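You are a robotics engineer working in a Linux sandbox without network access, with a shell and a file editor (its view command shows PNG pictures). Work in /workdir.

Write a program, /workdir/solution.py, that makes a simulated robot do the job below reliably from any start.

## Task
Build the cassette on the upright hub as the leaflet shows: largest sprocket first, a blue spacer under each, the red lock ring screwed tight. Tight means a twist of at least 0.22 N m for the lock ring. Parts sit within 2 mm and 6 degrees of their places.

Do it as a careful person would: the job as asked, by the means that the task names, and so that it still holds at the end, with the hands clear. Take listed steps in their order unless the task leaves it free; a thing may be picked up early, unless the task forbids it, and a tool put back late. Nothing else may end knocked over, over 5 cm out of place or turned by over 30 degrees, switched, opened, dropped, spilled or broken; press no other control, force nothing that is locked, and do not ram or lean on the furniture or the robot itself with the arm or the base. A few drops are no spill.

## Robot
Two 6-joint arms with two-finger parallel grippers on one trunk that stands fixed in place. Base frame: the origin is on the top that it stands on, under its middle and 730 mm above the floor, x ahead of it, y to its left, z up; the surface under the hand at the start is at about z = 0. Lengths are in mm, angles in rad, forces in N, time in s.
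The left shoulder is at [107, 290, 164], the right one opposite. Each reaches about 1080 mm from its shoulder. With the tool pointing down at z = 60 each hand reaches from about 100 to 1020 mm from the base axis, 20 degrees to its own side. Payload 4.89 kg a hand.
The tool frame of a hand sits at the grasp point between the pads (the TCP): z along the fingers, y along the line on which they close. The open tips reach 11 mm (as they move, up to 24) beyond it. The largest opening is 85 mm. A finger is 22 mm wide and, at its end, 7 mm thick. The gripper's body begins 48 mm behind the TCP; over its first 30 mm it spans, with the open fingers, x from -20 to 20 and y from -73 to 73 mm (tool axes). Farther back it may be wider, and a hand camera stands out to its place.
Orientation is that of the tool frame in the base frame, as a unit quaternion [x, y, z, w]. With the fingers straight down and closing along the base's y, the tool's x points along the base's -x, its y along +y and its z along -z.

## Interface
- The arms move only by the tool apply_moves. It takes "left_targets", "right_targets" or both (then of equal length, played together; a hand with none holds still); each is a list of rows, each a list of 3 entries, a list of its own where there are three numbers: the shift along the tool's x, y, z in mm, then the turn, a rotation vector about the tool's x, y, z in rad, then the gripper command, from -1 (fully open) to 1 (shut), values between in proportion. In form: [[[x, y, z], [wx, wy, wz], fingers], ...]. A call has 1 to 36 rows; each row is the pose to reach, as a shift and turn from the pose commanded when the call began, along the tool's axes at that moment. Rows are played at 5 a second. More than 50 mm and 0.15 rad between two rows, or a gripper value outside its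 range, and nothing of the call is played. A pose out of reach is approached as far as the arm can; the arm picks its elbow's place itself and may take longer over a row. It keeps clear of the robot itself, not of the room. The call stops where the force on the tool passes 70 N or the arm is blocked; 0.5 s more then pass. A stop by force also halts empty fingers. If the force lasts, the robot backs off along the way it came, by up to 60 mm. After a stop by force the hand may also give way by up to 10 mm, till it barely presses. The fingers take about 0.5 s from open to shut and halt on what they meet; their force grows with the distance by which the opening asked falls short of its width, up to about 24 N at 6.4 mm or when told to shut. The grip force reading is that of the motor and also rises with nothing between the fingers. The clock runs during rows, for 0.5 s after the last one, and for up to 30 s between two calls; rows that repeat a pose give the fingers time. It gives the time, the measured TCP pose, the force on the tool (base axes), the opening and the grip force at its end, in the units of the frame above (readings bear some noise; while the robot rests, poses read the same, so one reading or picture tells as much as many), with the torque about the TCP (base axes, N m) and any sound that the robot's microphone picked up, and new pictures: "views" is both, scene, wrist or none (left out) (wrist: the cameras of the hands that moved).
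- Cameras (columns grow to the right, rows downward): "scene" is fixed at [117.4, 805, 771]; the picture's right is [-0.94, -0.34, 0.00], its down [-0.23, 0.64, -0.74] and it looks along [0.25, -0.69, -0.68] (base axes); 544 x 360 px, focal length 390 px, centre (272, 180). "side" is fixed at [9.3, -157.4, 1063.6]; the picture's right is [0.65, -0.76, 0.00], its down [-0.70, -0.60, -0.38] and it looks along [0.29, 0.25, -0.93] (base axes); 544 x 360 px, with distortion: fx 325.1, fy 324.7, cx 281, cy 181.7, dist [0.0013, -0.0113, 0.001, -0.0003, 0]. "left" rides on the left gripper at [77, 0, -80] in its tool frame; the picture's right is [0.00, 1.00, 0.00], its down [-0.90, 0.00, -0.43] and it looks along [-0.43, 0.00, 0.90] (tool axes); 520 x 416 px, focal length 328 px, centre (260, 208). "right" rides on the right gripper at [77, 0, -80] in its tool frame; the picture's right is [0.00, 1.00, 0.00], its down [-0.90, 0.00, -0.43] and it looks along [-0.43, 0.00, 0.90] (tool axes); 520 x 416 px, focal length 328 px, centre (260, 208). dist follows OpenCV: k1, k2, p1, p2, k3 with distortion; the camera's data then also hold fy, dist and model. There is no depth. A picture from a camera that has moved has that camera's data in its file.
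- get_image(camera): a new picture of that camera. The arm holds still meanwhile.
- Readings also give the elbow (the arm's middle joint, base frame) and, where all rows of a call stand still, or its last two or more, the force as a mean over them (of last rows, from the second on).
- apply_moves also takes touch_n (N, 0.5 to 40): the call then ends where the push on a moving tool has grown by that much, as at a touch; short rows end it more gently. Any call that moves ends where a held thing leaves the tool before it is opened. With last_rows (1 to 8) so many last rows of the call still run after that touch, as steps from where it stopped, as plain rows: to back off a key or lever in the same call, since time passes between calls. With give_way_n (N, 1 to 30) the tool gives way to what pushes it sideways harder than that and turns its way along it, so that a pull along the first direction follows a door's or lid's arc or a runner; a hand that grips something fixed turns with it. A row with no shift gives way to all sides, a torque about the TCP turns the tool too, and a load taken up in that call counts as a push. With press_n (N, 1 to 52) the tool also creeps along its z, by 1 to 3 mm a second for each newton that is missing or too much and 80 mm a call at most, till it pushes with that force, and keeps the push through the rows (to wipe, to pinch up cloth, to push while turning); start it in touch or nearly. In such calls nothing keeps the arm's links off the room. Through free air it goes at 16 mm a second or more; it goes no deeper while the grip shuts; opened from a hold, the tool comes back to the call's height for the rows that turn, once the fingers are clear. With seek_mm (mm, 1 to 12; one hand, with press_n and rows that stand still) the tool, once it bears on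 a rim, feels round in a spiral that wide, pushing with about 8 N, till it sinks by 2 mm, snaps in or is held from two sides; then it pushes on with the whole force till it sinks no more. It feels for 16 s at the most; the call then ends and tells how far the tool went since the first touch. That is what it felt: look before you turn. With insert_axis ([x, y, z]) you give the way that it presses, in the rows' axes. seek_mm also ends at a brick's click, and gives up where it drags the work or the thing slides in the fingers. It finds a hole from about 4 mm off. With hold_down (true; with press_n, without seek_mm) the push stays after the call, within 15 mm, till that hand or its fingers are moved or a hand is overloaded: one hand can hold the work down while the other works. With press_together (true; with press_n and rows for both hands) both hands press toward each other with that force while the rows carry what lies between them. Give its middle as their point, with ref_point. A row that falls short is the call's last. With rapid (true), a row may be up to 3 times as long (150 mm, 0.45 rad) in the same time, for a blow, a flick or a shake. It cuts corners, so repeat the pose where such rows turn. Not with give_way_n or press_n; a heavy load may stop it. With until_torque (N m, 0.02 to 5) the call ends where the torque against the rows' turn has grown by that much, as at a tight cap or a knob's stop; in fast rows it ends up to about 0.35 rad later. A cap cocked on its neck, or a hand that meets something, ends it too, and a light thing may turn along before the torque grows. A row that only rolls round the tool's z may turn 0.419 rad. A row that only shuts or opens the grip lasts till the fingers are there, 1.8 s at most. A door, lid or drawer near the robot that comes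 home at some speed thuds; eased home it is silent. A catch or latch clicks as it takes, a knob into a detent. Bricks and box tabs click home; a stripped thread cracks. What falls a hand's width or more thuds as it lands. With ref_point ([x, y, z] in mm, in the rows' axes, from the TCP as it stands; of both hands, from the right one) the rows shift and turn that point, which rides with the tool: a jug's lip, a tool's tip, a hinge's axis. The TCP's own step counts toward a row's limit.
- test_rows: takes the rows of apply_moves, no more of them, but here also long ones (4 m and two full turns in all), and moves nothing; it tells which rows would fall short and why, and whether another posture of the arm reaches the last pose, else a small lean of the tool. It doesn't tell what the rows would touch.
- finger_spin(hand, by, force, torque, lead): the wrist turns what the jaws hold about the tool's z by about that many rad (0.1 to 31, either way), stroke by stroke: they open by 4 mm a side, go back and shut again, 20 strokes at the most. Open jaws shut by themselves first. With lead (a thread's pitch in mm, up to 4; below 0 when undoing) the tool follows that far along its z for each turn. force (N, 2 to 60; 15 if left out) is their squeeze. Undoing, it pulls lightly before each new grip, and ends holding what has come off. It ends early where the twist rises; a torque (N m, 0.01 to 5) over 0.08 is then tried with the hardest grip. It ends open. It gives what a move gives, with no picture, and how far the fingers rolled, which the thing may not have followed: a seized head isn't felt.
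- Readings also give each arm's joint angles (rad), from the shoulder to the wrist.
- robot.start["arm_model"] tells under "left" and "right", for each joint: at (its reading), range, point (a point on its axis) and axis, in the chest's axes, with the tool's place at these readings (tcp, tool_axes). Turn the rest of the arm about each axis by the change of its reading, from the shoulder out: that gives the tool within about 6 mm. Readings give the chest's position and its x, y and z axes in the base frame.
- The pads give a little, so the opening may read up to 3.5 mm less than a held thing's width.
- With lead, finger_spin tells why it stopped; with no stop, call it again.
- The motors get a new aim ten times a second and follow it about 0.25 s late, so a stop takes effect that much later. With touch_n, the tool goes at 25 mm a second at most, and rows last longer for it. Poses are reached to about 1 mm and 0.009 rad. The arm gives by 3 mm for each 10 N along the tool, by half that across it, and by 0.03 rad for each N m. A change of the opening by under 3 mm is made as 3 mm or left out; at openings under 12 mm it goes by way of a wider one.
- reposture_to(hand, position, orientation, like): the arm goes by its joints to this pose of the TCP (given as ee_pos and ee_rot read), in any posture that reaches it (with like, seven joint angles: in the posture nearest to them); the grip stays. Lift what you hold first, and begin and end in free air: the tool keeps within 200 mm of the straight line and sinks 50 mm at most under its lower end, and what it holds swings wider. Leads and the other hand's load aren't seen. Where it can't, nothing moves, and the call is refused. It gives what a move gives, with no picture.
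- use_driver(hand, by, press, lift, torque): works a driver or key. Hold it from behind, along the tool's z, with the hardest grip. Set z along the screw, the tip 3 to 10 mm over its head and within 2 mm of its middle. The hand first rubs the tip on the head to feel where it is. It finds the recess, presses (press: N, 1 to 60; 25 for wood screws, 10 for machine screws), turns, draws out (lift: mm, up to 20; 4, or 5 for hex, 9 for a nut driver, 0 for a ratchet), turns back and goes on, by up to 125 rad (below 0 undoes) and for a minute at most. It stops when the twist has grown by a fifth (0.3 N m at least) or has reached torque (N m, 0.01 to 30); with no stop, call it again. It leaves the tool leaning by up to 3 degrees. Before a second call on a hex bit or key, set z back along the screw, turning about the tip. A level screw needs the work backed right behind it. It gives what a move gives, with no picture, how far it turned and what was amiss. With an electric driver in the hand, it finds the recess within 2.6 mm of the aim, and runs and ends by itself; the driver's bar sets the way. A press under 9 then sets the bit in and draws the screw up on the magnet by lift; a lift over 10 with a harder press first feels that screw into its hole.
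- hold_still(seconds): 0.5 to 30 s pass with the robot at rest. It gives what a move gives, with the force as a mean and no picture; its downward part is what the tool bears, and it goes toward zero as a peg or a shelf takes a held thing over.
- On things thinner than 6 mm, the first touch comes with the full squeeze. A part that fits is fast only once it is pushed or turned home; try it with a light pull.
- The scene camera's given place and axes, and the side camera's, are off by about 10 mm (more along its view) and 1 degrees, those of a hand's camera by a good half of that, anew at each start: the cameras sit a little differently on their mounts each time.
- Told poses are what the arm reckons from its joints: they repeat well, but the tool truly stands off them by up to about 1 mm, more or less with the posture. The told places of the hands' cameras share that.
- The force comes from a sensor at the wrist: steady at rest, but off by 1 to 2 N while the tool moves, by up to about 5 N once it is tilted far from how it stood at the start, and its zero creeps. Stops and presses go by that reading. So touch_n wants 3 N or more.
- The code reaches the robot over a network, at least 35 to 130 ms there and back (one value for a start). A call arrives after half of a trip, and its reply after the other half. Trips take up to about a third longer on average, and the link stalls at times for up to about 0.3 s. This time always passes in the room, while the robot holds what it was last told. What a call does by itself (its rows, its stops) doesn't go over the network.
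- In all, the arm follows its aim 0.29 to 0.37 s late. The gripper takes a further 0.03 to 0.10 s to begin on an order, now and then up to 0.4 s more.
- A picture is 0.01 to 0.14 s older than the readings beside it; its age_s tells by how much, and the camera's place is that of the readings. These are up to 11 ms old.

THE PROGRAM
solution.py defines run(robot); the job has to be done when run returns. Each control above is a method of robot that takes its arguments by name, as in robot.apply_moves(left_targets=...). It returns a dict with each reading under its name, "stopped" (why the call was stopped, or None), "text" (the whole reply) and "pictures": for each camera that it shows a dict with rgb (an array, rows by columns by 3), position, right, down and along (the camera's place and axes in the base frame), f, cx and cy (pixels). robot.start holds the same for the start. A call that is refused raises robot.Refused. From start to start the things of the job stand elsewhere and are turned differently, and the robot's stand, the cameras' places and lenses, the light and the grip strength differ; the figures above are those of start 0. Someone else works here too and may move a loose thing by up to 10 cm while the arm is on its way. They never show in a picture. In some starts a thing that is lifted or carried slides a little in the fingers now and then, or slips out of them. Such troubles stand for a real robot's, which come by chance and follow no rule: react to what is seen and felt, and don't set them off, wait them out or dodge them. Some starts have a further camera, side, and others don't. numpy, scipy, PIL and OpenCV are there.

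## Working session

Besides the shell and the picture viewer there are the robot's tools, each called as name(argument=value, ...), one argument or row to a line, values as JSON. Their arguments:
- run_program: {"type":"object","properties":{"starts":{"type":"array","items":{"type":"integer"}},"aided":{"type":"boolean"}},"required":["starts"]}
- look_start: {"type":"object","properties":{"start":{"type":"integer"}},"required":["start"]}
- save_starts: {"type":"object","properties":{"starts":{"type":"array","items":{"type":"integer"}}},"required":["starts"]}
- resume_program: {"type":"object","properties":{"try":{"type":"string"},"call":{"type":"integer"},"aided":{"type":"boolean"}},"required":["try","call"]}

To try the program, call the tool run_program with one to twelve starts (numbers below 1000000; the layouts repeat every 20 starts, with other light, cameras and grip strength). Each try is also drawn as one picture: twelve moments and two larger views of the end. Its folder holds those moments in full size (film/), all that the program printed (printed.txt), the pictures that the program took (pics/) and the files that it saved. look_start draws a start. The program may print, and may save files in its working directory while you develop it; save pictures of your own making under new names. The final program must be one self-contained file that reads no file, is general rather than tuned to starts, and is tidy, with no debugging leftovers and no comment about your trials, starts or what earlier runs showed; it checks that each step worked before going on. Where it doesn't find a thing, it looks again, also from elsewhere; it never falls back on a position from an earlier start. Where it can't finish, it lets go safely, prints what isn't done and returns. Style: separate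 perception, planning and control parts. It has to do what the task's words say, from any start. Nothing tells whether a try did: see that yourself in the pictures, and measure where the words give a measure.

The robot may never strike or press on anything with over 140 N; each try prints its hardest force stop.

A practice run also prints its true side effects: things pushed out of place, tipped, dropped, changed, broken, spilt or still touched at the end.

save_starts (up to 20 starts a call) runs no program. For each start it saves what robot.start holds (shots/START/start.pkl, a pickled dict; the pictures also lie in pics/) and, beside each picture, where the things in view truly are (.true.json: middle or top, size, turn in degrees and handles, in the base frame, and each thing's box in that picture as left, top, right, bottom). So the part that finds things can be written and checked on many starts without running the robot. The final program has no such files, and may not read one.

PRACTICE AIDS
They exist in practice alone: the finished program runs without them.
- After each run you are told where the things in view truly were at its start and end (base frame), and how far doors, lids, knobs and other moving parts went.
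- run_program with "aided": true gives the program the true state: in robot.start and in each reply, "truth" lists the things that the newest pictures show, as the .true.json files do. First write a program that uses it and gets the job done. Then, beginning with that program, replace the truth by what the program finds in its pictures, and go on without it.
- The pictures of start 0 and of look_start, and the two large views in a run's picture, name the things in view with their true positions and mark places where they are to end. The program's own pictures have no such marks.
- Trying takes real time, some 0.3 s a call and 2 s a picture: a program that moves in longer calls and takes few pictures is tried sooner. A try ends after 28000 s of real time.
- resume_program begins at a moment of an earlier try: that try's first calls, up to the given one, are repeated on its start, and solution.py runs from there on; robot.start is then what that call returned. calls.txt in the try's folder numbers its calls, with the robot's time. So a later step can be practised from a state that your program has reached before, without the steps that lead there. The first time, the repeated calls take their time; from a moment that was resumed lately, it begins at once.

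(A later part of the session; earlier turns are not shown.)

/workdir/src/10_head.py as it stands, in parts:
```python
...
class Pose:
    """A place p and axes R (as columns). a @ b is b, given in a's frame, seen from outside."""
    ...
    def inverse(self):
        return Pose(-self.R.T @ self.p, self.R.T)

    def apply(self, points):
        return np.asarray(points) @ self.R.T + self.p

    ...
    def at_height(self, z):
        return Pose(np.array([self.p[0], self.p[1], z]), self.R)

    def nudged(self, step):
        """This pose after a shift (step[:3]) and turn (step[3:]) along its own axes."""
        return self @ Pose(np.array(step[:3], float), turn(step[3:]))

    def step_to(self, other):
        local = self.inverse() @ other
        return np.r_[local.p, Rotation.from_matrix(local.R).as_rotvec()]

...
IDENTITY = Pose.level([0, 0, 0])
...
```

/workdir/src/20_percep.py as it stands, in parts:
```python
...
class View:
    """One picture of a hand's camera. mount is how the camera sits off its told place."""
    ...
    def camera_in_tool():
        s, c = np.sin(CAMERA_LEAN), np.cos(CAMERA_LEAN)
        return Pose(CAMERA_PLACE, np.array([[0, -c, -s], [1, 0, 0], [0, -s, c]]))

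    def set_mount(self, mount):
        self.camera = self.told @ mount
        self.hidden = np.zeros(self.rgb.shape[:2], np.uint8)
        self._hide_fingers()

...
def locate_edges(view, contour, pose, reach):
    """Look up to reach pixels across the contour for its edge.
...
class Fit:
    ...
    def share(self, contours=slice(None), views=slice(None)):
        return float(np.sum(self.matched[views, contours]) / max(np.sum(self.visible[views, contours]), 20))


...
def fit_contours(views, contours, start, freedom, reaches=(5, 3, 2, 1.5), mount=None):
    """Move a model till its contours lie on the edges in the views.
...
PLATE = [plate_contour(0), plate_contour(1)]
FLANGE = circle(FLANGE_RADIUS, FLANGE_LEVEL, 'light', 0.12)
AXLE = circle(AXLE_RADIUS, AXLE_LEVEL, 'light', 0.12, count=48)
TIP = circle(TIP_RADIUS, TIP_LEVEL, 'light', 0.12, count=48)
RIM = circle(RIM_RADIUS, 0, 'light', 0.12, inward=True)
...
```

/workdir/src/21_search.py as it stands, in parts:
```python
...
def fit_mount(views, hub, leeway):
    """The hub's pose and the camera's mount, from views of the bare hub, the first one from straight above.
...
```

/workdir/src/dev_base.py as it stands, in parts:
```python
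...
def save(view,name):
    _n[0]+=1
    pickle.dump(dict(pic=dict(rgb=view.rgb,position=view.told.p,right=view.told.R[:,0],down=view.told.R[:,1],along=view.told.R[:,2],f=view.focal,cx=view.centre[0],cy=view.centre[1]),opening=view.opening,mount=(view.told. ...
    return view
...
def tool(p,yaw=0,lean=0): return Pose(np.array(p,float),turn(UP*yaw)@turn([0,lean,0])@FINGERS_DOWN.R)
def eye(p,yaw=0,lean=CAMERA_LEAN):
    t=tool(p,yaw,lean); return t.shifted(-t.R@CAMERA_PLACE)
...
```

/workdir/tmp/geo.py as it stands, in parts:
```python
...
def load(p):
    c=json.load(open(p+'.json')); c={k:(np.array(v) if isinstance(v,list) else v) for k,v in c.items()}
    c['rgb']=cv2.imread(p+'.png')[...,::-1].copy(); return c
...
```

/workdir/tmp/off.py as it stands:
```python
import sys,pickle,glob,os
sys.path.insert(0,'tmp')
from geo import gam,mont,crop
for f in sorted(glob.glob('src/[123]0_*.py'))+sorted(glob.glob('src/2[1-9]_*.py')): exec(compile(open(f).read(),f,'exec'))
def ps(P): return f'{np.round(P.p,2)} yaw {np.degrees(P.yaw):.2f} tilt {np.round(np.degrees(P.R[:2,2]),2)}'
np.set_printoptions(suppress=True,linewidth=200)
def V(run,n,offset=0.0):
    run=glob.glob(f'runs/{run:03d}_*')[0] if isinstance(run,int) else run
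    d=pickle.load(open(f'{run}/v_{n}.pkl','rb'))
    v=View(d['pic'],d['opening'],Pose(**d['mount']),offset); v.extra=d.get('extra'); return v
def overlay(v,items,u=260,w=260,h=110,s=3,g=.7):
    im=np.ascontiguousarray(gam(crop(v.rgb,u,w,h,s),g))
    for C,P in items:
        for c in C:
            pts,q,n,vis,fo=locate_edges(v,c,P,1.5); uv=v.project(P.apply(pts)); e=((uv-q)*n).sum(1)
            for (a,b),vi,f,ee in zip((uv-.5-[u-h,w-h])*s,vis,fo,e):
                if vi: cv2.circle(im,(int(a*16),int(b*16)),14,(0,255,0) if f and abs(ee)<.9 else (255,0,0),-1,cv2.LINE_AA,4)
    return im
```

```bash
cd /workdir && for s in 20 25; do ls -l --time-style=full-iso runs/035_start$s/v_1.pkl runs/035_start$s/state.pkl runs/035_start$s/film.png | awk '{print $7,$9}'; done; ls runs/035_start25/pics | head -6; cat runs/035_start25/pics/$(ls runs/035_start25/pics | grep right | grep json | sed -n 2p); echo; cut -c1-190 runs/035_start20/trace.txt | grep -v "hub \[" | grep -v "held\|grip\|down" | head -70
```

```text
00:00:00.000000000 runs/035_start20/film.png
10:02:05.587472068 runs/035_start20/state.pkl
09:18:52.023847438 runs/035_start20/v_1.pkl
00:00:00.000000000 runs/035_start25/film.png
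10:17:43.892273475 runs/035_start25/state.pkl
09:18:51.918003142 runs/035_start25/v_1.pkl
000_left.json
000_left.png
000_right.json
000_right.png
000_scene.json
000_scene.png
{"position": [371.3, 50.3, 393.9], "right": [0.0014, 1.0, -0.0016], "down": [1.0, -0.0014, 0.0003], "along": [0.0003, -0.0016, -1.0], "f": 327.6, "cx": 260.0, "cy": 208.0, "age_s": 0.05}
[22 #0 v6] mount [336.3, 95.5, 133.4] y89.7 t[0.0, 0.0] 0.65 [ 4.271  7.561  4.635  0.001  0.001 -0.005]
[27 #0 v6] felt 132.97 [-1.4 -1.4  8.2]
[27 #0 v6] mount [336.3, 95.5, 133.0] y-90.3 t[0.0, 0.0] 0.66 [ 4.323  7.339  5.082  0.001  0.001 -0.004]
[34 #0 v9] survey right False 12[ 316 -250   26] 15[ 316 -145   26] 14[ 418 -145   25] 17[ 214 -144   25] 18[418 -40  25] 16[ 418 -250   26] 11[316 -40  25] 13[214 -39  24]
[64 #0 v14] mount [334.5, 94.7, 133.3] y-90.0 t[0.0, 0.0] 0.63 [  2.751  -1.237 -13.357   0.001   0.005   0.006]
[69 #0 v14] felt 132.97 [-1.4  1.6  7.4]
[69 #0 v14] mount [334.5, 94.6, 133.0] y-90.0 t[0.0, 0.0] 0.63 [  2.789  -1.383 -13.065   0.001   0.005   0.006]
[77 #0 v17] survey left False lo[464 398  21] sp[314 415  28] sp[314 325  28] sp[314 235  26] sp[219 235  27] sp[219 325  27] sp[219 415  27] sp[410 325  26] sp[409 235  26]
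[106 #0 v19] pick spacer [220.0, 234.9, 25.6] y0.0 t[0.0, 0.0] hand 0 0.0
[128 #0 v21] entry -6.6 of -6.5 [ 0.2  0.4 -0.8] 0.0
[157 #1 v24] pick 18-tooth sprocket [417.9, -39.7, 26.1] y-90.2 t[0.0, 0.0] hand 0 0.0
[178 #1 v26] entry -6.0 of -6.5 [-0.5  0.1  0. ] 0.01
[210 #2 v29] pick spacer [219.5, 325.0, 27.0] y-0.2 t[0.0, 0.0] hand 0 0.4
[234 #2 v31] entry -5.5 of -6.5 [-0.8  3.1 -0.4] -0.03
[261 #3 v34] pick 17-tooth sprocket [214.0, -144.7, 25.9] y-73.2 t[0.0, 0.0] hand 6 0.0
[283 #3 v36] entry -6.6 of -6.5 [-0.3  0.5 -0.1] 0.01
[293 #4 v37] TROUBLE the spacer lies out of reach
[315 #4 v41] survey left False lo[464 398  21] sp[314 415  27] sp[314 325  27] sp[314 234  26] sp[219 415  26] sp[410 325  25] sp[410 235  26]
[344 #4 v43] pick spacer [219.5, 414.6, 26.4] y0.1 t[0.0, 0.0] hand 0 0.4
[369 #4 v45] entry -6.4 of -6.5 [0.3 3.1 0.6] -0.08
[387 #5 v49] survey right False 12[ 315 -250   26] 15[ 316 -145   26] 16[ 418 -251   26] 13[214 -39  25] 11[316 -40  25] 14[ 418 -145   25]
[411 #5 v51] pick 16-tooth sprocket [418.5, -249.9, 25.1] y-56.2 t[0.0, 0.0] hand 11 0.0
[433 #5 v53] entry -6.1 of -6.5 [ 0.2 -0.5  0.3] 0.0
[460 #6 v56] pick spacer [315.3, 234.6, 26.1] y0.4 t[0.0, 0.0] hand 0 0.0
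[481 #6 v58] entry -5.7 of -6.5 [4.  0.6 1.9] -0.01
[507 #7 v61] pick 15-tooth sprocket [316.3, -144.8, 25.6] y-39.2 t[0.0, 0.0] hand 27 0.0
[529 #7 v63] entry -6.3 of -6.5 [ 0.8 -0.3 -0.5] 0.01
[553 #8 v66] pick spacer [316.7, 325.3, 26.4] y0.4 t[0.0, 0.0] hand 0 0.22
[576 #8 v68] entry -4.6 of -6.5 [-0.4 -2.3  6.1] 0.09
[594 #8 v71] entry -5.7 of -6.5 [ 1.8 -1.7  1.6] 0.13
[613 #9 v74] pick 14-tooth sprocket [418.2, -144.9, 25.2] y-22.2 t[0.0, 0.0] hand 42 0.0
[635 #9 v76] entry -6.7 of -6.5 [ 0.8 -1.3  0.3] 0.0
[643 #10 v77] TROUBLE the spacer lies out of reach
[665 #10 v81] survey left False lo[464 398  21] sp[314 415  28] sp[410 325  26] sp[410 235  27]
[687 #10 v83] pick spacer [315.0, 414.8, 26.0] y-0.0 t[0.0, 0.0] hand 0 0.0
[709 #10 v85] entry -5.5 of -6.5 [1.8 2.8 0.9] 0.01
[725 #11 v89] survey right False 12[ 315 -250   26] 11[316 -40  25] 13[214 -39  26]
[745 #11 v91] pick 13-tooth sprocket [214.4, -39.6, 25.2] y-5.3 t[0.0, 0.0] hand 43 0.0
[767 #11 v93] entry -6.2 of -6.5 [ 0.2 -0.4 -0.4] 0.02
[789 #12 v96] pick spacer [410.3, 234.9, 25.9] y0.1 t[0.0, 0.0] hand 0 0.0
[810 #12 v98] entry -5.5 of -6.5 [ 4.3  0.4 -0.3] -0.02
[832 #13 v101] pick 12-tooth sprocket [315.6, -249.8, 26.3] y11.8 t[0.0, 0.0] hand -18 0.0
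[854 #13 v103] entry -5.0 of -5.2 [ 0.4 -0.6  0.1] 0.01
[873 #14 v106] pick spacer [410.3, 324.8, 25.9] y0.1 t[0.0, 0.0] hand 0 0.0
[892 #14 v108] entry -1.9 of -3.0 [ 0.5 -0.7  0. ] -0.02
[912 #15 v111] pick 11-tooth sprocket [316.1, -40.0, 25.0] y28.7 t[0.0, 0.0] hand 70 0.0
[931 #15 v113] entry -0.1 of -0.4 [ 0.9 -0.7  0.3] 0.02
[951 #16 v116] pick lock ring [463.7, 397.9, 21.9] y0.0 t[0.0, 0.0] hand 0 0.0
[968 #16 v118] stop left [334.3, 94.9, 164.0] y-10.1 t[0.3, -0.5] [ 0.6 -0.3 -0.4] stopped in row 11 (left hand): the force on the tool changed by as much as was asked; the commanded pose no
[1047 #17 v120] spin 12.6 ['fingers rolled: 18.85', 'strokes: 7']
[1122 #17 v121] spin 10.0 ['fingers rolled: 18.85', 'strokes: 7']
[1145 #17 v122] spin 7.1 ['fingers rolled: 0.733', 'strokes: 2', 'stopped: the twist at the wrist rose to the torque asked for']
```

```bash
cd /workdir && cat > tmp/m25.py <<'E'
trace=lambda *a:print(*a)
exec(open('tmp/off.py').read())
import time
run='runs/035_start25'
views=[V(run,n) for n in range(2,7)]
for v in views: v.set_mount(IDENTITY)
hub=Pose(**views[0].extra['hub']); print(ps(hub))
t=time.time(); r=fit_mount(views,hub,2); print(time.time()-t)
C=[*PLATE, FLANGE, AXLE, TIP, RIM]
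for k in range(4):
    m=views[0].told.inverse()@views[0].camera
    h=r[0].at_height(132.7) if k==0 else f.pose
    f=fit_contours(views,C,h,[10,10,0,0,0,.2],(6,4,3,2,1.5,1.5),m)
    print(ps(f.pose),round(f.share(),2),np.round(IDENTITY.step_to(views[0].told.inverse()@views[0].camera),3)); print(f.visible.tolist(),f.matched.tolist())
from PIL import Image
ims=[overlay(v,[(C,f.pose)],260,208,205,1) for v in views]
Image.fromarray(np.vstack([np.hstack(ims[:3]),np.hstack(ims[3:]+[ims[0]*0])])).save('tmp/o.png')
E
OMP_NUM_THREADS=1 python tmp/m25.py
```

```text
[339.69  90.7  132.8 ] yaw 90.57 tilt [0. 0.]
mount [334.89  94.87 137.29] yaw 89.90 tilt [0. 0.] 0.66 [  6.235   0.704 -17.847   0.015  -0.002   0.008]
0.29073095321655273
[334.89  94.85 132.7 ] yaw -90.06 tilt [0. 0.] 0.57 [  6.262  -0.819 -13.987   0.019  -0.002   0.007]
[[48, 72, 72, 48, 48, 72], [24, 72, 72, 48, 48, 72], [24, 72, 72, 48, 48, 72], [48, 36, 72, 48, 48, 72], [48, 36, 72, 48, 48, 72]] [[43, 0, 12, 5, 5, 24], [13, 61, 44, 42, 33, 24], [13, 67, 45, 48, 17, 55], [48, 17, 45, 48, 21, 37], [48, 18, 37, 32, 6, 55]]
[334.89  94.85 132.7 ] yaw -90.09 tilt [0. 0.] 0.58 [  6.321  -0.815 -13.982   0.019  -0.002   0.007]
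[[48, 72, 72, 48, 48, 72], [24, 72, 72, 48, 48, 72], [24, 72, 72, 48, 48, 72], [48, 36, 72, 48, 48, 72], [48, 36, 72, 48, 48, 72]] [[46, 0, 13, 5, 5, 24], [13, 62, 44, 42, 33, 24], [13, 67, 45, 48, 17, 55], [48, 17, 45, 48, 21, 37], [48, 18, 37, 32, 6, 55]]
[334.89  94.85 132.7 ] yaw -90.09 tilt [0. 0.] 0.58 [  6.313  -0.814 -13.981   0.019  -0.002   0.007]
[[48, 72, 72, 48, 48, 72], [24, 72, 72, 48, 48, 72], [24, 72, 72, 48, 48, 72], [48, 36, 72, 48, 48, 72], [48, 36, 72, 48, 48, 72]] [[46, 0, 13, 5, 5, 24], [13, 62, 44, 42, 33, 23], [13, 67, 45, 48, 17, 55], [48, 17, 45, 48, 21, 37], [48, 18, 37, 32, 6, 55]]
[334.89  94.85 132.7 ] yaw -90.04 tilt [0. 0.] 0.57 [  6.23   -0.818 -13.997   0.019  -0.002   0.006]
[[48, 72, 72, 48, 48, 72], [24, 72, 72, 48, 48, 72], [24, 72, 72, 48, 48, 72], [48, 36, 72, 48, 48, 72], [48, 36, 72, 48, 48, 72]] [[42, 0, 12, 5, 5, 24], [13, 62, 44, 42, 33, 23], [13, 67, 45, 48, 17, 55], [48, 17, 45, 48, 21, 38], [48, 18, 37, 32, 6, 55]]
```

View /workdir/tmp/o.png

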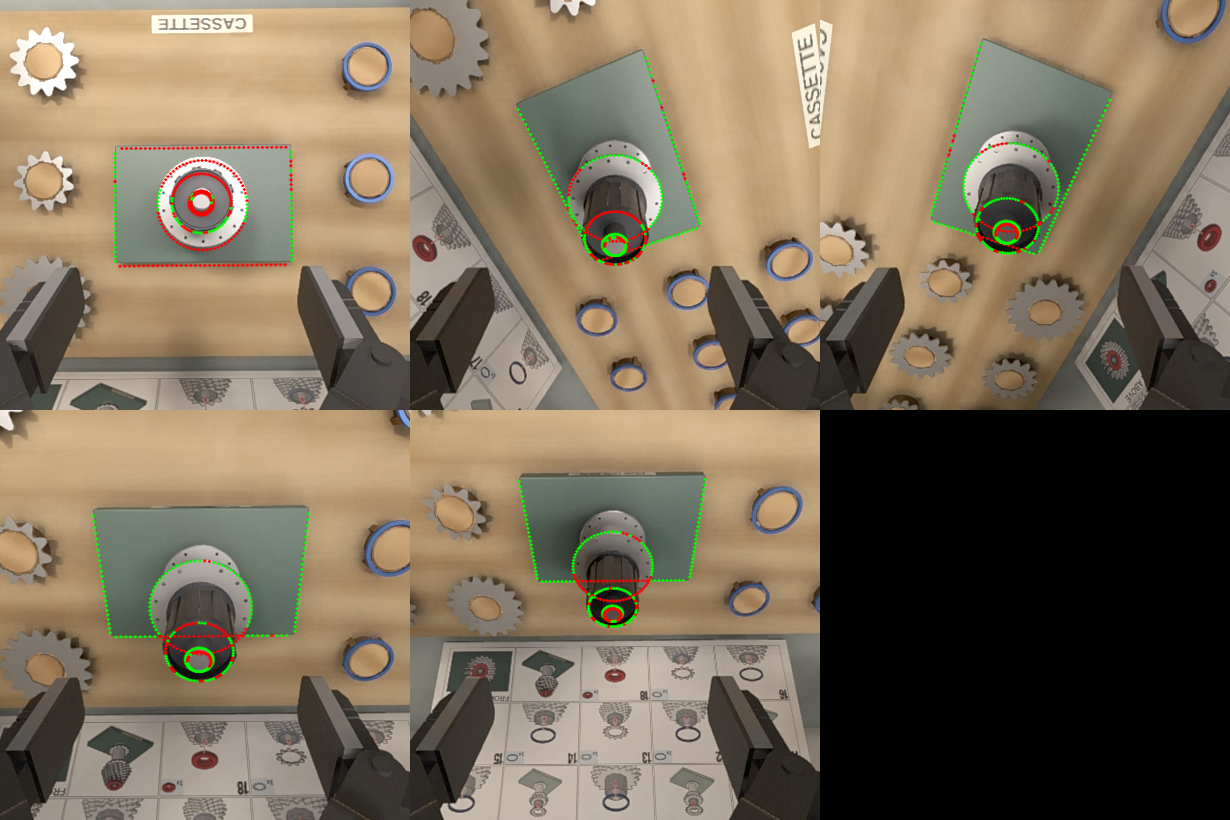

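```bash
cd /workdir && cat > tmp/m25b.py <<'E'
trace=lambda *a:None
exec(open('tmp/off.py').read())
import json
from scipy.optimize import least_squares
C=[*PLATE, FLANGE, AXLE, TIP, RIM]
def study(run,ns):
    views=[V(run,n) for n in ns]
    for v in views: v.set_mount(IDENTITY)
    hub=Pose(**views[0].extra['hub'])
    h,m=fit_mount(views,hub,5)
    E=[]
    for v in views:
        for c in C:
            p,q,n,vis,fo=locate_edges(v,c,h,1.5); E.append((v,p[fo],q[fo],n[fo]))
    def res(x,fixz):
        H=h.nudged([x[0],x[1],x[2],0,0,x[3]])
        if fixz: H=H.at_height(fixz)
        out=[]
        for v,p,q,n in E:
            cam=v.told@m.nudged(x[4:10]); l=cam.inverse().apply(H.apply(p)); u=l[:,:2]/l[:,2:]
            u=u*(1+x[11]*(u**2).sum(1,keepdims=True))
            out.append(((v.centre+x[12:14]+v.focal*(1+x[10])*u-q)*n).sum(1))
        return np.concatenate(out)
    for name,free,fixz in (('base',[],0),('basez',[],132.8),('f',[10],0),('fz',[10],132.8),('k1',[11],0),('c',[12,13],0),('cz',[12,13],132.8),('all',[10,11,12,13],0)):
        idx=list(range(10))+free
        def g(y):
            x=np.zeros(14); x[idx]=y; return res(x,fixz)
        r=least_squares(g,np.zeros(len(idx)),loss='cauchy',f_scale=.5,x_scale='jac'); x=np.zeros(14); x[idx]=r.x
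        print(name,round(r.cost,1),'z',round(fixz or h.p[2]+x[2],2),np.round(IDENTITY.step_to(m.nudged(x[4:10])),3),np.round(x[10:],3))
    print([ (np.round(v.tool.p,1).tolist()) for v in views], views[0].focal)
study('runs/035_start25',range(2,7)); study('runs/035_start25',range(10,15)); study('runs/035_start20',range(2,7)); study('runs/035_start20',range(10,15))
E
OMP_NUM_THREADS=1 python tmp/m25b.py; for f in runs/035_start25/pics/00[0-9]_right.json runs/035_start25/pics/01[0-9]_right.json; do cat $f; echo; done 2>/dev/null | head -9
```

```text
base 105.2 z 137.31 [  6.254   0.697 -17.839   0.015  -0.002   0.008] [0. 0. 0. 0.]
basez 190.6 z 132.8 [  6.208  -1.024 -14.025   0.017  -0.002   0.007] [0. 0. 0. 0.]
f 105.2 z 137.3 [  6.245   0.706 -17.664   0.015  -0.002   0.008] [-0.001  0.     0.     0.   ]
fz 190.3 z 132.8 [  6.287  -1.16  -15.213   0.016  -0.002   0.007] [0.005 0.    0.    0.   ]
k1 105.0 z 137.29 [  6.232   0.71  -17.647   0.015  -0.002   0.008] [ 0.    -0.009  0.     0.   ]
c 104.7 z 137.3 [  6.066   0.715 -17.741   0.018  -0.01    0.008] [ 0.     0.    -2.751 -0.888]
cz 188.7 z 132.8 [  5.783  -1.024 -14.122   0.012  -0.019   0.006] [ 0.     0.    -6.399  1.566]
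all 104.6 z 137.28 [  6.051   0.715 -17.728   0.014  -0.01    0.008] [ 0.001 -0.012 -2.855  0.298]
[[374.9, 90.7, 183.2], [340.2, 92.9, 183.3], [340.1, 89.3, 183.3], [341.3, 91.5, 168.7], [311.6, 90.5, 229.4]] 327.6
base 95.3 z 133.72 [-4.479 -0.881  3.396 -0.006 -0.008  0.01 ] [0. 0. 0. 0.]
basez 110.4 z 132.8 [-4.497 -1.303  4.212 -0.006 -0.007  0.01 ] [0. 0. 0. 0.]
f 94.0 z 133.68 [-4.443 -0.778  4.689 -0.005 -0.008  0.01 ] [-0.006  0.     0.     0.   ]
fz 107.1 z 132.8 [-4.446 -1.059  6.301 -0.005 -0.008  0.01 ] [-0.01  0.    0.    0.  ]
k1 95.0 z 133.73 [-4.468 -0.858  3.589 -0.006 -0.008  0.01 ] [ 0.    -0.007  0.     0.   ]
c 94.7 z 133.73 [-4.329 -0.864  3.51  -0.003 -0.002  0.01 ] [ 0.     0.     2.076 -0.845]
cz 109.9 z 132.8 [-4.388 -1.296  4.336 -0.003 -0.004  0.01 ] [ 0.     0.     1.5   -0.942]
all 93.6 z 133.69 [-4.305 -0.768  4.684 -0.005 -0.003  0.01 ] [-0.006 -0.001  1.887 -0.089]
[[369.9, 94.7, 182.7], [334.8, 95.1, 183.5], [334.7, 94.6, 183.1], [335.0, 94.6, 168.3], [304.9, 95.6, 228.6]] 327.6
base 111.7 z 133.45 [ 4.262  7.567  4.635  0.001  0.001 -0.005] [0. 0. 0. 0.]
basez 117.3 z 132.8 [ 4.31   7.299  5.3    0.001  0.001 -0.005] [0. 0. 0. 0.]
f 110.4 z 133.38 [ 4.271  7.655  6.057  0.001  0.001 -0.004] [-0.006  0.     0.     0.   ]
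fz 114.9 z 132.8 [ 4.31   7.461  7.124  0.001  0.001 -0.004] [-0.008  0.     0.     0.   ]
k1 109.6 z 133.4 [ 4.223  7.577  5.159  0.001  0.002 -0.005] [ 0.    -0.018  0.     0.   ]
c 109.9 z 133.45 [ 4.188  7.563  4.833  0.008  0.001 -0.005] [ 0.     0.    -0.319 -2.373]
cz 115.6 z 132.8 [ 4.225  7.316  5.497  0.008  0.    -0.005] [ 0.     0.    -0.454 -2.31 ]
all 109.4 z 133.39 [ 4.197  7.61   5.67   0.002  0.    -0.005] [-0.003 -0.012 -0.465 -0.505]
[[363.8, 92.2, 182.8], [329.6, 91.5, 182.9], [329.5, 93.0, 182.6], [328.7, 91.3, 168.4], [299.2, 91.3, 227.9]] 327.6
base 108.2 z 133.35 [  2.76   -1.238 -13.361   0.001   0.005   0.006] [0. 0. 0. 0.]
basez 111.4 z 132.8 [  2.759  -1.438 -12.893   0.001   0.005   0.006] [0. 0. 0. 0.]
f 103.5 z 133.16 [ 2.745 -0.959 -9.513  0.003  0.005  0.007] [-0.016  0.     0.     0.   ]
fz 105.0 z 132.8 [ 2.756 -1.051 -8.683  0.003  0.005  0.007] [-0.018  0.     0.     0.   ]
k1 103.9 z 133.3 [  2.691  -1.133 -12.477   0.002   0.005   0.006] [ 0.    -0.045  0.     0.   ]
c 106.3 z 133.34 [  2.622  -1.223 -13.179   0.013  -0.002   0.007] [ 0.     0.    -2.48  -3.751]
cz 109.4 z 132.8 [  2.631  -1.416 -12.682   0.013  -0.001   0.007] [ 0.     0.    -2.392 -3.796]
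all 102.2 z 133.19 [  2.54   -0.984 -10.188  -0.001  -0.002   0.006] [-0.011 -0.03  -2.738  1.194]
[[370.7, 95.0, 182.8], [335.9, 95.0, 183.4], [335.5, 95.5, 183.2], [336.8, 94.9, 168.5], [306.5, 95.0, 228.5]] 327.6
{"position": [476.8, -110.2, 404.7], "right": [0.0014, 1.0, 0.0008], "down": [0.9023, -0.0016, 0.431], "along": [0.431, 0.0001, -0.9023], "f": 327.6, "cx": 260.0, "cy": 208.0, "age_s": 0.034}
{"position": [371.3, 50.3, 393.9], "right": [0.0014, 1.0, -0.0016], "down": [1.0, -0.0014, 0.0003], "along": [0.0003, -0.0016, -1.0], "f": 327.6, "cx": 260.0, "cy": 208.0, "age_s": 0.05}
{"position": [341.4, 90.6, 282.7], "right": [0.0028, 1.0, -0.001], "down": [1.0, -0.0028, -0.0008], "along": [-0.0008, -0.001, -1.0], "f": 327.6, "cx": 260.0, "cy": 208.0, "age_s": 0.049}
{"position": [313.7, 21.8, 257.6], "right": [-0.9319, 0.3628, -0.0051], "down": [0.3255, 0.842, 0.4302], "along": [0.1603, 0.3993, -0.9027], "f": 327.6, "cx": 260.0, "cy": 208.0, "age_s": 0.044}
{"position": [314.4, 161.3, 257.3], "right": [0.9334, 0.3589, -0.0005], "down": [0.3237, -0.8412, 0.4331], "along": [0.155, -0.4044, -0.9013], "f": 327.6, "cx": 260.0, "cy": 208.0, "age_s": 0.042}
{"position": [266.3, 91.7, 242.7], "right": [0.0035, 1.0, -0.0007], "down": [0.9009, -0.0028, 0.434], "along": [0.434, -0.0022, -0.9009], "f": 327.6, "cx": 260.0, "cy": 208.0, "age_s": 0.047}
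```

```bash
cd /workdir && cat > tmp/m25c.py <<'E'
trace=lambda *a:None
exec(open('tmp/off.py').read())
for s in sorted(os.listdir('shots'),key=int):
    d=pickle.load(open(f'shots/{s}/start.pkl','rb')); out=[]
    for side in ('left','right'):
        p=d['pictures'][side]; ee=Pose(np.array(d[f'{side}_ee_pos']),Rotation.from_quat(d[f'{side}_ee_rot']).as_matrix())
        cam=Pose(np.array(p['position']),Rotation.from_matrix(np.stack([p['right'],p['down'],p['along']],1)).as_matrix())
        l=ee.inverse()@cam
        out.append(f"{np.round(l.p,1)} {np.round(View.camera_in_tool().step_to(l)[3:],3)} f{p['f']} {p['cx']} {p['cy']} {p['rgb'].shape[:2]} {'dist' in p}")
    print(s,*out)
print([k for k in d], d['text'][:300])
for run in ('runs/035_start25','runs/035_start20'):
    st=pickle.load(open(run+'/state.pkl','rb'))
    n=len(glob.glob(run+'/v_*.pkl')); R={'left':[],'right':[]}
    for k in range(1,n+1):
        d=pickle.load(open(f'{run}/v_{k}.pkl','rb')); p=d['pic']
        R[d['extra']['side']].append(np.stack([p['right'],p['down'],p['along']],1)@View.camera_in_tool().R.T)
    for s in R:
        o=np.array(st['arms'][s]['offsets']); A=np.vstack([np.c_[r,np.eye(3)] for r in R[s]]); x=np.linalg.lstsq(A,o.ravel(),rcond=None)[0]
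        e=(o.ravel()-A@x).reshape(-1,3); print(s,len(o),np.round(x,2),np.round(e.std(0),2),np.round(np.abs(e).max(0),2))
E
OMP_NUM_THREADS=1 python tmp/m25c.py
```

```text
0 [ 77.2  -0.6 -80.8] [-0.001 -0.001 -0.001] f327.6 260.0 208.0 (416, 520) False [ 77.4   1.3 -79.4] [ 0.    -0.001 -0.001] f327.6 260.0 208.0 (416, 520) False
1 [ 76.6  -0.7 -80.5] [0.    0.001 0.001] f327.6 260.0 208.0 (416, 520) False [ 78.5   0.5 -79.3] [0.001 0.002 0.002] f327.6 260.0 208.0 (416, 520) False
2 [ 77.3   0.7 -80.7] [-0.001  0.    -0.   ] f327.6 260.0 208.0 (416, 520) False [ 75.1  -0.1 -78.4] [-0.     0.    -0.001] f327.6 260.0 208.0 (416, 520) False
3 [ 76.6   0.8 -80.5] [-0.     0.     0.001] f327.6 260.0 208.0 (416, 520) False [ 75.9  -1.1 -79.5] [-0.     0.001  0.001] f327.6 260.0 208.0 (416, 520) False
4 [ 76.7  -0.8 -80.7] [ 0. -0.  0.] f327.6 260.0 208.0 (416, 520) False [ 78.    1.1 -79.2] [ 0.  0. -0.] f327.6 260.0 208.0 (416, 520) False
5 [ 77.8  -0.6 -81. ] [-0.002 -0.     0.001] f327.6 260.0 208.0 (416, 520) False [ 76.5   2.1 -79.3] [-0.002 -0.     0.001] f327.6 260.0 208.0 (416, 520) False
6 [ 76.9   0.7 -80.2] [-0.    -0.     0.001] f327.6 260.0 208.0 (416, 520) False [ 76.3  -1.4 -79.4] [0.001 0.    0.   ] f327.6 260.0 208.0 (416, 520) False
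7 [ 77.3   0.7 -81. ] [ 0.001 -0.     0.   ] f327.6 260.0 208.0 (416, 520) False [ 76.3  -0.6 -78.8] [-0.  0. -0.] f327.6 260.0 208.0 (416, 520) False
8 [ 76.3  -0.3 -80.3] [-0.     0.001 -0.001] f327.6 260.0 208.0 (416, 520) False [ 78.3   0.  -79.6] [-0.     0.001 -0.   ] f327.6 260.0 208.0 (416, 520) False
9 [ 76.7   0.7 -80.9] [-0.002  0.    -0.   ] f327.6 260.0 208.0 (416, 520) False [ 77.   -1.4 -79.1] [-0.002 -0.001  0.   ] f327.6 260.0 208.0 (416, 520) False
10 [ 78.1  -0.4 -80.1] [-0.001 -0.001 -0.004] f327.6 260.0 208.0 (416, 520) False [ 78.6   0.1 -79.5] [-0.001 -0.    -0.002] f327.6 260.0 208.0 (416, 520) False
11 [ 77.2   0.8 -80.6] [ 0.    -0.002  0.001] f327.6 260.0 208.0 (416, 520) False [ 75.8  -0.8 -79.8] [ 0.001 -0.002  0.001] f327.6 260.0 208.0 (416, 520) False
12 [ 76.9  -0.6 -80.8] [-0.001  0.    -0.   ] f327.6 260.0 208.0 (416, 520) False [ 78.2   1.7 -79.1] [-0.002  0.001  0.001] f327.6 260.0 208.0 (416, 520) False
13 [ 77.6  -0.6 -80.9] [-0.001  0.001  0.001] f327.6 260.0 208.0 (416, 520) False [ 76.8   1.6 -79.3] [-0.     0.002  0.001] f327.6 260.0 208.0 (416, 520) False
14 [ 77.5   0.6 -81. ] [ 0.001 -0.001 -0.001] f327.6 260.0 208.0 (416, 520) False [ 75.   -0.5 -79.2] [ 0.    -0.    -0.001] f327.6 260.0 208.0 (416, 520) False
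15 [ 76.9  -0.6 -80.3] [-0.001 -0.001 -0.002] f327.6 260.0 208.0 (416, 520) False [ 77.6   1.2 -79.8] [-0.    -0.001 -0.002] f327.6 260.0 208.0 (416, 520) False
16 [ 76.4  -0.8 -79.8] [-0.001  0.001  0.002] f327.6 260.0 208.0 (416, 520) False [ 78.2   1.4 -79.1] [-0.001  0.001  0.001] f327.6 260.0 208.0 (416, 520) False
17 [ 77.8   0.  -81. ] [-0.001 -0.001 -0.001] f327.6 260.0 208.0 (416, 520) False [ 75.3   0.7 -79.4] [-0.    -0.002 -0.001] f327.6 260.0 208.0 (416, 520) False
18 [ 76.9   0.7 -80.7] [-0.002  0.001  0.   ] f327.6 260.0 208.0 (416, 520) False [ 77.2  -1.5 -78.5] [ 0.001  0.    -0.   ] f327.6 260.0 208.0 (416, 520) False
19 [ 76.4   0.5 -80.8] [-0.001  0.001  0.001] f327.6 260.0 208.0 (416, 520) False [ 77.   -1.5 -79.6] [-0.002  0.001  0.   ] f327.6 260.0 208.0 (416, 520) False
['stopped', 'text', 'clock', 'left_ee_pos', 'left_ee_rot', 'left_force', 'left_wrist_torque', 'left_grip_width', 'left_finger_force', 'left_joint angles', 'left_elbow', 'right_ee_pos', 'right_ee_rot', 'right_force', 'right_wrist_torque', 'right_grip_width', 'right_finger_force', 'right_joint angles', 'right_elbow', 'chest position', 'chest axes', 'pictures', 'arm_model'] clock: 0.0
left_ee_pos: [589.7, 456.8, 364.8]
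left_ee_rot: [0.0, 1.0, 0.0, 0.001]
left_force: [0.0, 0.0, 0.0]
left_wrist_torque: [0.0, 0.0, 0.0]
left_grip_width: 85.2
left_finger_force: 0.1
left_joint angles: [-0.325, 0.052, 0.0, 1.471, 1.525, 1.571, -0.325]
left_elbow: [82.9, 420.1, 588.0]
right_ee
left 74 [-0.15 -0.07 -0.04 -0.37  0.44  0.66] [0.14 0.18 0.15] [0.44 0.37 0.33]
right 92 [-2.42 -0.06  4.94  1.47 -0.05 -0.48] [0.14 0.17 0.17] [0.39 0.36 0.46]
left 58 [ 0.11 -0.19  0.09  0.26  0.68  0.71] [0.15 0.18 0.2 ] [0.37 0.56 0.51]
right 65 [ 1.37 -0.16  0.9   0.54 -1.53 -0.51] [0.2  0.19 0.2 ] [0.64 0.49 0.78]
```

save_starts(
  starts=[20,25,41,62,83,104,127,146,1009,2011,3013,4014,50015,60017,70018,123459,234568,345670,456772,999983],
)

```text
shots/20: start.pkl, pics/000_scene.true.json, pics/000_right.true.json, pics/000_left.true.json, pics/000_side.true.json
shots/25: start.pkl, pics/000_scene.true.json, pics/000_right.true.json, pics/000_left.true.json, pics/000_side.true.json
shots/41: start.pkl, pics/000_scene.true.json, pics/000_right.true.json, pics/000_left.true.json, pics/000_side.true.json
shots/62: start.pkl, pics/000_scene.true.json, pics/000_right.true.json, pics/000_left.true.json, pics/000_side.true.json
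shots/83: start.pkl, pics/000_scene.true.json, pics/000_right.true.json, pics/000_left.true.json, pics/000_side.true.json
shots/104: start.pkl, pics/000_scene.true.json, pics/000_right.true.json, pics/000_left.true.json, pics/000_side.true.json
shots/127: start.pkl, pics/000_scene.true.json, pics/000_right.true.json, pics/000_left.true.json, pics/000_side.true.json
shots/146: start.pkl, pics/000_scene.true.json, pics/000_right.true.json, pics/000_left.true.json, pics/000_side.true.json
shots/1009: start.pkl, pics/000_scene.true.json, pics/000_right.true.json, pics/000_left.true.json, pics/000_side.true.json
shots/2011: start.pkl, pics/000_scene.true.json, pics/000_right.true.json, pics/000_left.true.json, pics/000_side.true.json
shots/3013: start.pkl, pics/000_scene.true.json, pics/000_right.true.json, pics/000_left.true.json, pics/000_side.true.json
shots/4014: start.pkl, pics/000_scene.true.json, pics/000_right.true.json, pics/000_left.true.json, pics/000_side.true.json
shots/50015: start.pkl, pics/000_scene.true.json, pics/000_right.true.json, pics/000_left.true.json, pics/000_side.true.json
shots/60017: start.pkl, pics/000_scene.true.json, pics/000_right.true.json, pics/000_left.true.json, pics/000_side.true.json
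shots/70018: start.pkl, pics/000_scene.true.json, pics/000_right.true.json, pics/000_left.true.json, pics/000_side.true.json
shots/123459: start.pkl, pics/000_scene.true.json, pics/000_right.true.json, pics/000_left.true.json, pics/000_side.true.json
shots/234568: start.pkl, pics/000_scene.true.json, pics/000_right.true.json, pics/000_left.true.json, pics/000_side.true.json
shots/345670: start.pkl, pics/000_scene.true.json, pics/000_right.true.json, pics/000_left.true.json, pics/000_side.true.json
shots/456772: start.pkl, pics/000_scene.true.json, pics/000_right.true.json, pics/000_left.true.json, pics/000_side.true.json
shots/999983: start.pkl, pics/000_scene.true.json, pics/000_right.true.json, pics/000_left.true.json, pics/000_side.true.json
```

```bash
cd /workdir && cat > tmp/m25d.py <<'E'
trace=lambda *a:None
exec(open('tmp/off.py').read())
for s in sorted(os.listdir('shots'),key=int):
    if int(s)<20: continue
    d=pickle.load(open(f'shots/{s}/start.pkl','rb')); out=[]
    for side in ('left','right'):
        p=d['pictures'][side]; ee=Pose(np.array(d[f'{side}_ee_pos']),Rotation.from_quat(d[f'{side}_ee_rot']).as_matrix())
        cam=Pose(np.array(p['position']),Rotation.from_matrix(np.stack([p['right'],p['down'],p['along']],1)).as_matrix())
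        l=ee.inverse()@cam
        out.append(f"{np.round(l.p,1)} {np.round(View.camera_in_tool().step_to(l)[3:],3)} f{p['f']} {p['rgb'].shape[:2] if p['rgb'].shape[:2]!=(416,520) else ''} {'dist' if 'dist' in p else ''}")
    print(s,*out, np.round(d['right_ee_pos']), np.round(d['left_ee_pos']))
E
OMP_NUM_THREADS=1 python tmp/m25d.py
```

```text
20 [ 76.6   0.5 -80.7] [ 0.001 -0.002  0.001] f327.6   [ 77.8  -1.5 -78.7] [ 0.    -0.001  0.   ] f327.6   [ 546. -132.  340.] [468. 310. 375.]
25 [ 77.4   0.4 -80.5] [-0.001  0.     0.001] f327.6   [ 73.3   0.1 -74.5] [-0.002  0.     0.002] f327.6   [ 550. -110.  330.] [475. 374. 355.]
41 [ 77.6  -0.6 -80.7] [-0.001 -0.     0.001] f327.6   [ 76.8   1.7 -79.5] [-0.001  0.     0.001] f327.6   [ 600. -123.  292.] [473. 302. 339.]
62 [ 77.8   0.2 -80.8] [-0.001  0.     0.001] f327.6   [ 75.2   1.6 -78.9] [-0.002 -0.001 -0.   ] f327.6   [ 515. -221.  351.] [521. 209. 372.]
83 [ 77.1   0.7 -80.7] [-0.001 -0.002 -0.001] f327.6   [ 75.6  -1.1 -79.3] [-0.001 -0.003 -0.001] f327.6   [ 548. -121.  306.] [498. 351. 300.]
104 [ 77.2   0.7 -80.7] [-0.001 -0.001 -0.001] f327.6   [ 75.2  -0.8 -79.6] [-0.    -0.002 -0.001] f327.6   [602. -79. 274.] [605. 429. 364.]
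127 [ 76.5   0.6 -80.7] [-0.001 -0.002  0.001] f327.6   [ 76.3  -1.5 -79.4] [-0.001 -0.002  0.   ] f327.6   [557. -65. 301.] [587. 440. 350.]
146 [ 76.5   0.9 -80.8] [-0.002 -0.    -0.003] f327.6   [ 76.3  -1.4 -79.5] [-0.002  0.    -0.002] f327.6   [ 462. -108.  367.] [487. 383. 289.]
1009 [ 77.3   0.5 -80.6] [ 0.002 -0.001  0.001] f327.6   [ 75.5   0.3 -79.5] [ 0.001 -0.002  0.001] f327.6   [554. -89. 344.] [557. 473. 315.]
2011 [ 78.   -0.3 -80.9] [-0.002 -0.     0.   ] f327.6   [ 75.3   1.4 -79.4] [-0.001  0.    -0.001] f327.6   [557. -69. 343.] [529. 444. 291.]
3013 [ 77.1   0.4 -80.6] [ 0.001 -0.     0.002] f327.6   [ 76.4  -0.6 -79.4] [-0.001 -0.     0.002] f327.6   [554. -89. 368.] [457. 383. 336.]
4014 [ 76.2   0.4 -80.3] [-0.001 -0.001  0.001] f327.6   [ 77.8  -0.9 -79.1] [-0.002 -0.001  0.   ] f327.6   [ 462. -109.  365.] [516. 340. 346.]
50015 [ 76.6   0.5 -81. ] [0.    0.001 0.001] f327.6   [ 76.8  -1.4 -79.3] [0.    0.001 0.   ] f327.6   [ 552. -102.  312.] [640. 371. 326.]
60017 [ 76.5   0.6 -80.8] [-0.001  0.001  0.002] f327.6   [ 77.6  -2.3 -79.3] [-0.001  0.001  0.002] f327.6   [557. -66. 363.] [562. 387. 314.]
70018 [ 77.5   0.4 -80.7] [-0.002  0.     0.   ] f327.6   [ 75.8  -0.7 -79.4] [-0.003  0.     0.001] f327.6   [554. -89. 352.] [486. 282. 304.]
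123459 [ 76.3   0.4 -80.5] [-0.001 -0.     0.   ] f327.6   [ 76.2  -1.5 -79.5] [-0.001  0.     0.   ] f327.6   [ 550. -109.  338.] [581. 353. 292.]
234568 [ 76.6   0.3 -80.6] [-0.002 -0.001 -0.001] f327.6   [ 77.2  -1.3 -80. ] [-0.001 -0.001 -0.001] f327.6   [ 567. -203.  369.] [501. 252. 333.]
345670 [ 76.4  -0.8 -80.6] [-0.001 -0.    -0.001] f327.6   [ 78.4   0.4 -79.3] [-0.    -0.001 -0.001] f327.6   [473. -49. 382.] [531. 419. 375.]
456772 [ 76.8  -0.5 -80.8] [-0.002 -0.001 -0.001] f327.6   [ 78.2   1.6 -79.4] [-0.002 -0.001 -0.002] f327.6   [556. -73. 292.] [503. 381. 356.]
999983 [ 76.7  -0.7 -80.7] [-0.     0.001 -0.002] f327.6   [ 78.7   0.4 -79.4] [-0.     0.    -0.002] f327.6   [ 540. -152.  282.] [550. 314. 364.]
```

```bash
cd /workdir && python - <<'E'
import os,pickle,glob
for run in ('runs/035_start25','runs/035_start20',glob.glob('runs/017_start5')[0]):
    n=len(glob.glob(run+'/v_*.pkl')); t0=os.path.getmtime(run+'/v_1.pkl'); out=[]
    for k in list(range(1,n,12))+[n]:
        e=pickle.load(open(f'{run}/v_{k}.pkl','rb'))['extra']; out.append(f"{e.get('clock',0):.0f}:{os.path.getmtime(f'{run}/v_{k}.pkl')-t0:.0f}")
    print(*out)
E
uptime; nproc; head -c 600 runs/035_start25/calls.txt; awk '{print $3}' runs/035_start25/calls.txt | sort | uniq -c | sort -rn | head
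```

```text
7:0 62:48 166:182 257:311 348:420 453:602 534:731 643:948 748:1212 851:1449 945:1693 1013:1842 1099:2115 1136:2158 1321:3529
7:0 62:48 166:176 293:369 387:498 507:689 605:915 700:1082 798:1307 896:1529 1048:2003 1146:2589
0:0 0:32 0:224 0:503 0:719 0:948 0:1156 0:1277 0:1408 0:1600 0:1718 0:1851 0:1928 0:2036 0:2147
 10:22:31 up 12:15,  0 users,  load average: 0.01, 0.03, 0.00
2
1 1.7 s apply_moves
2 4.3 s apply_moves
3 4.3 s test_rows
4 7.2 s apply_moves
5 7.3 s get_image
6 7.7 s test_rows
7 9.2 s apply_moves
8 9.2 s get_image
9 9.3 s test_rows
10 12.0 s apply_moves
11 12.0 s get_image
12 12.1 s test_rows
13 16.6 s apply_moves
14 16.7 s get_image
15 16.8 s test_rows
16 19.5 s apply_moves
17 19.5 s get_image
18 19.6 s test_rows
19 20.7 s apply_moves
20 20.7 s get_image
21 22.8 s apply_moves
22 24.5 s apply_moves
23 27.0 s apply_moves
24 28.8 s apply_moves
25 28.9 s test_rows
26 30.6 s apply_moves
27 30.8 s get_image
28 30.8 s test_rows
29 32.5 s apply_moves
30 32.6 s    1087 s
```

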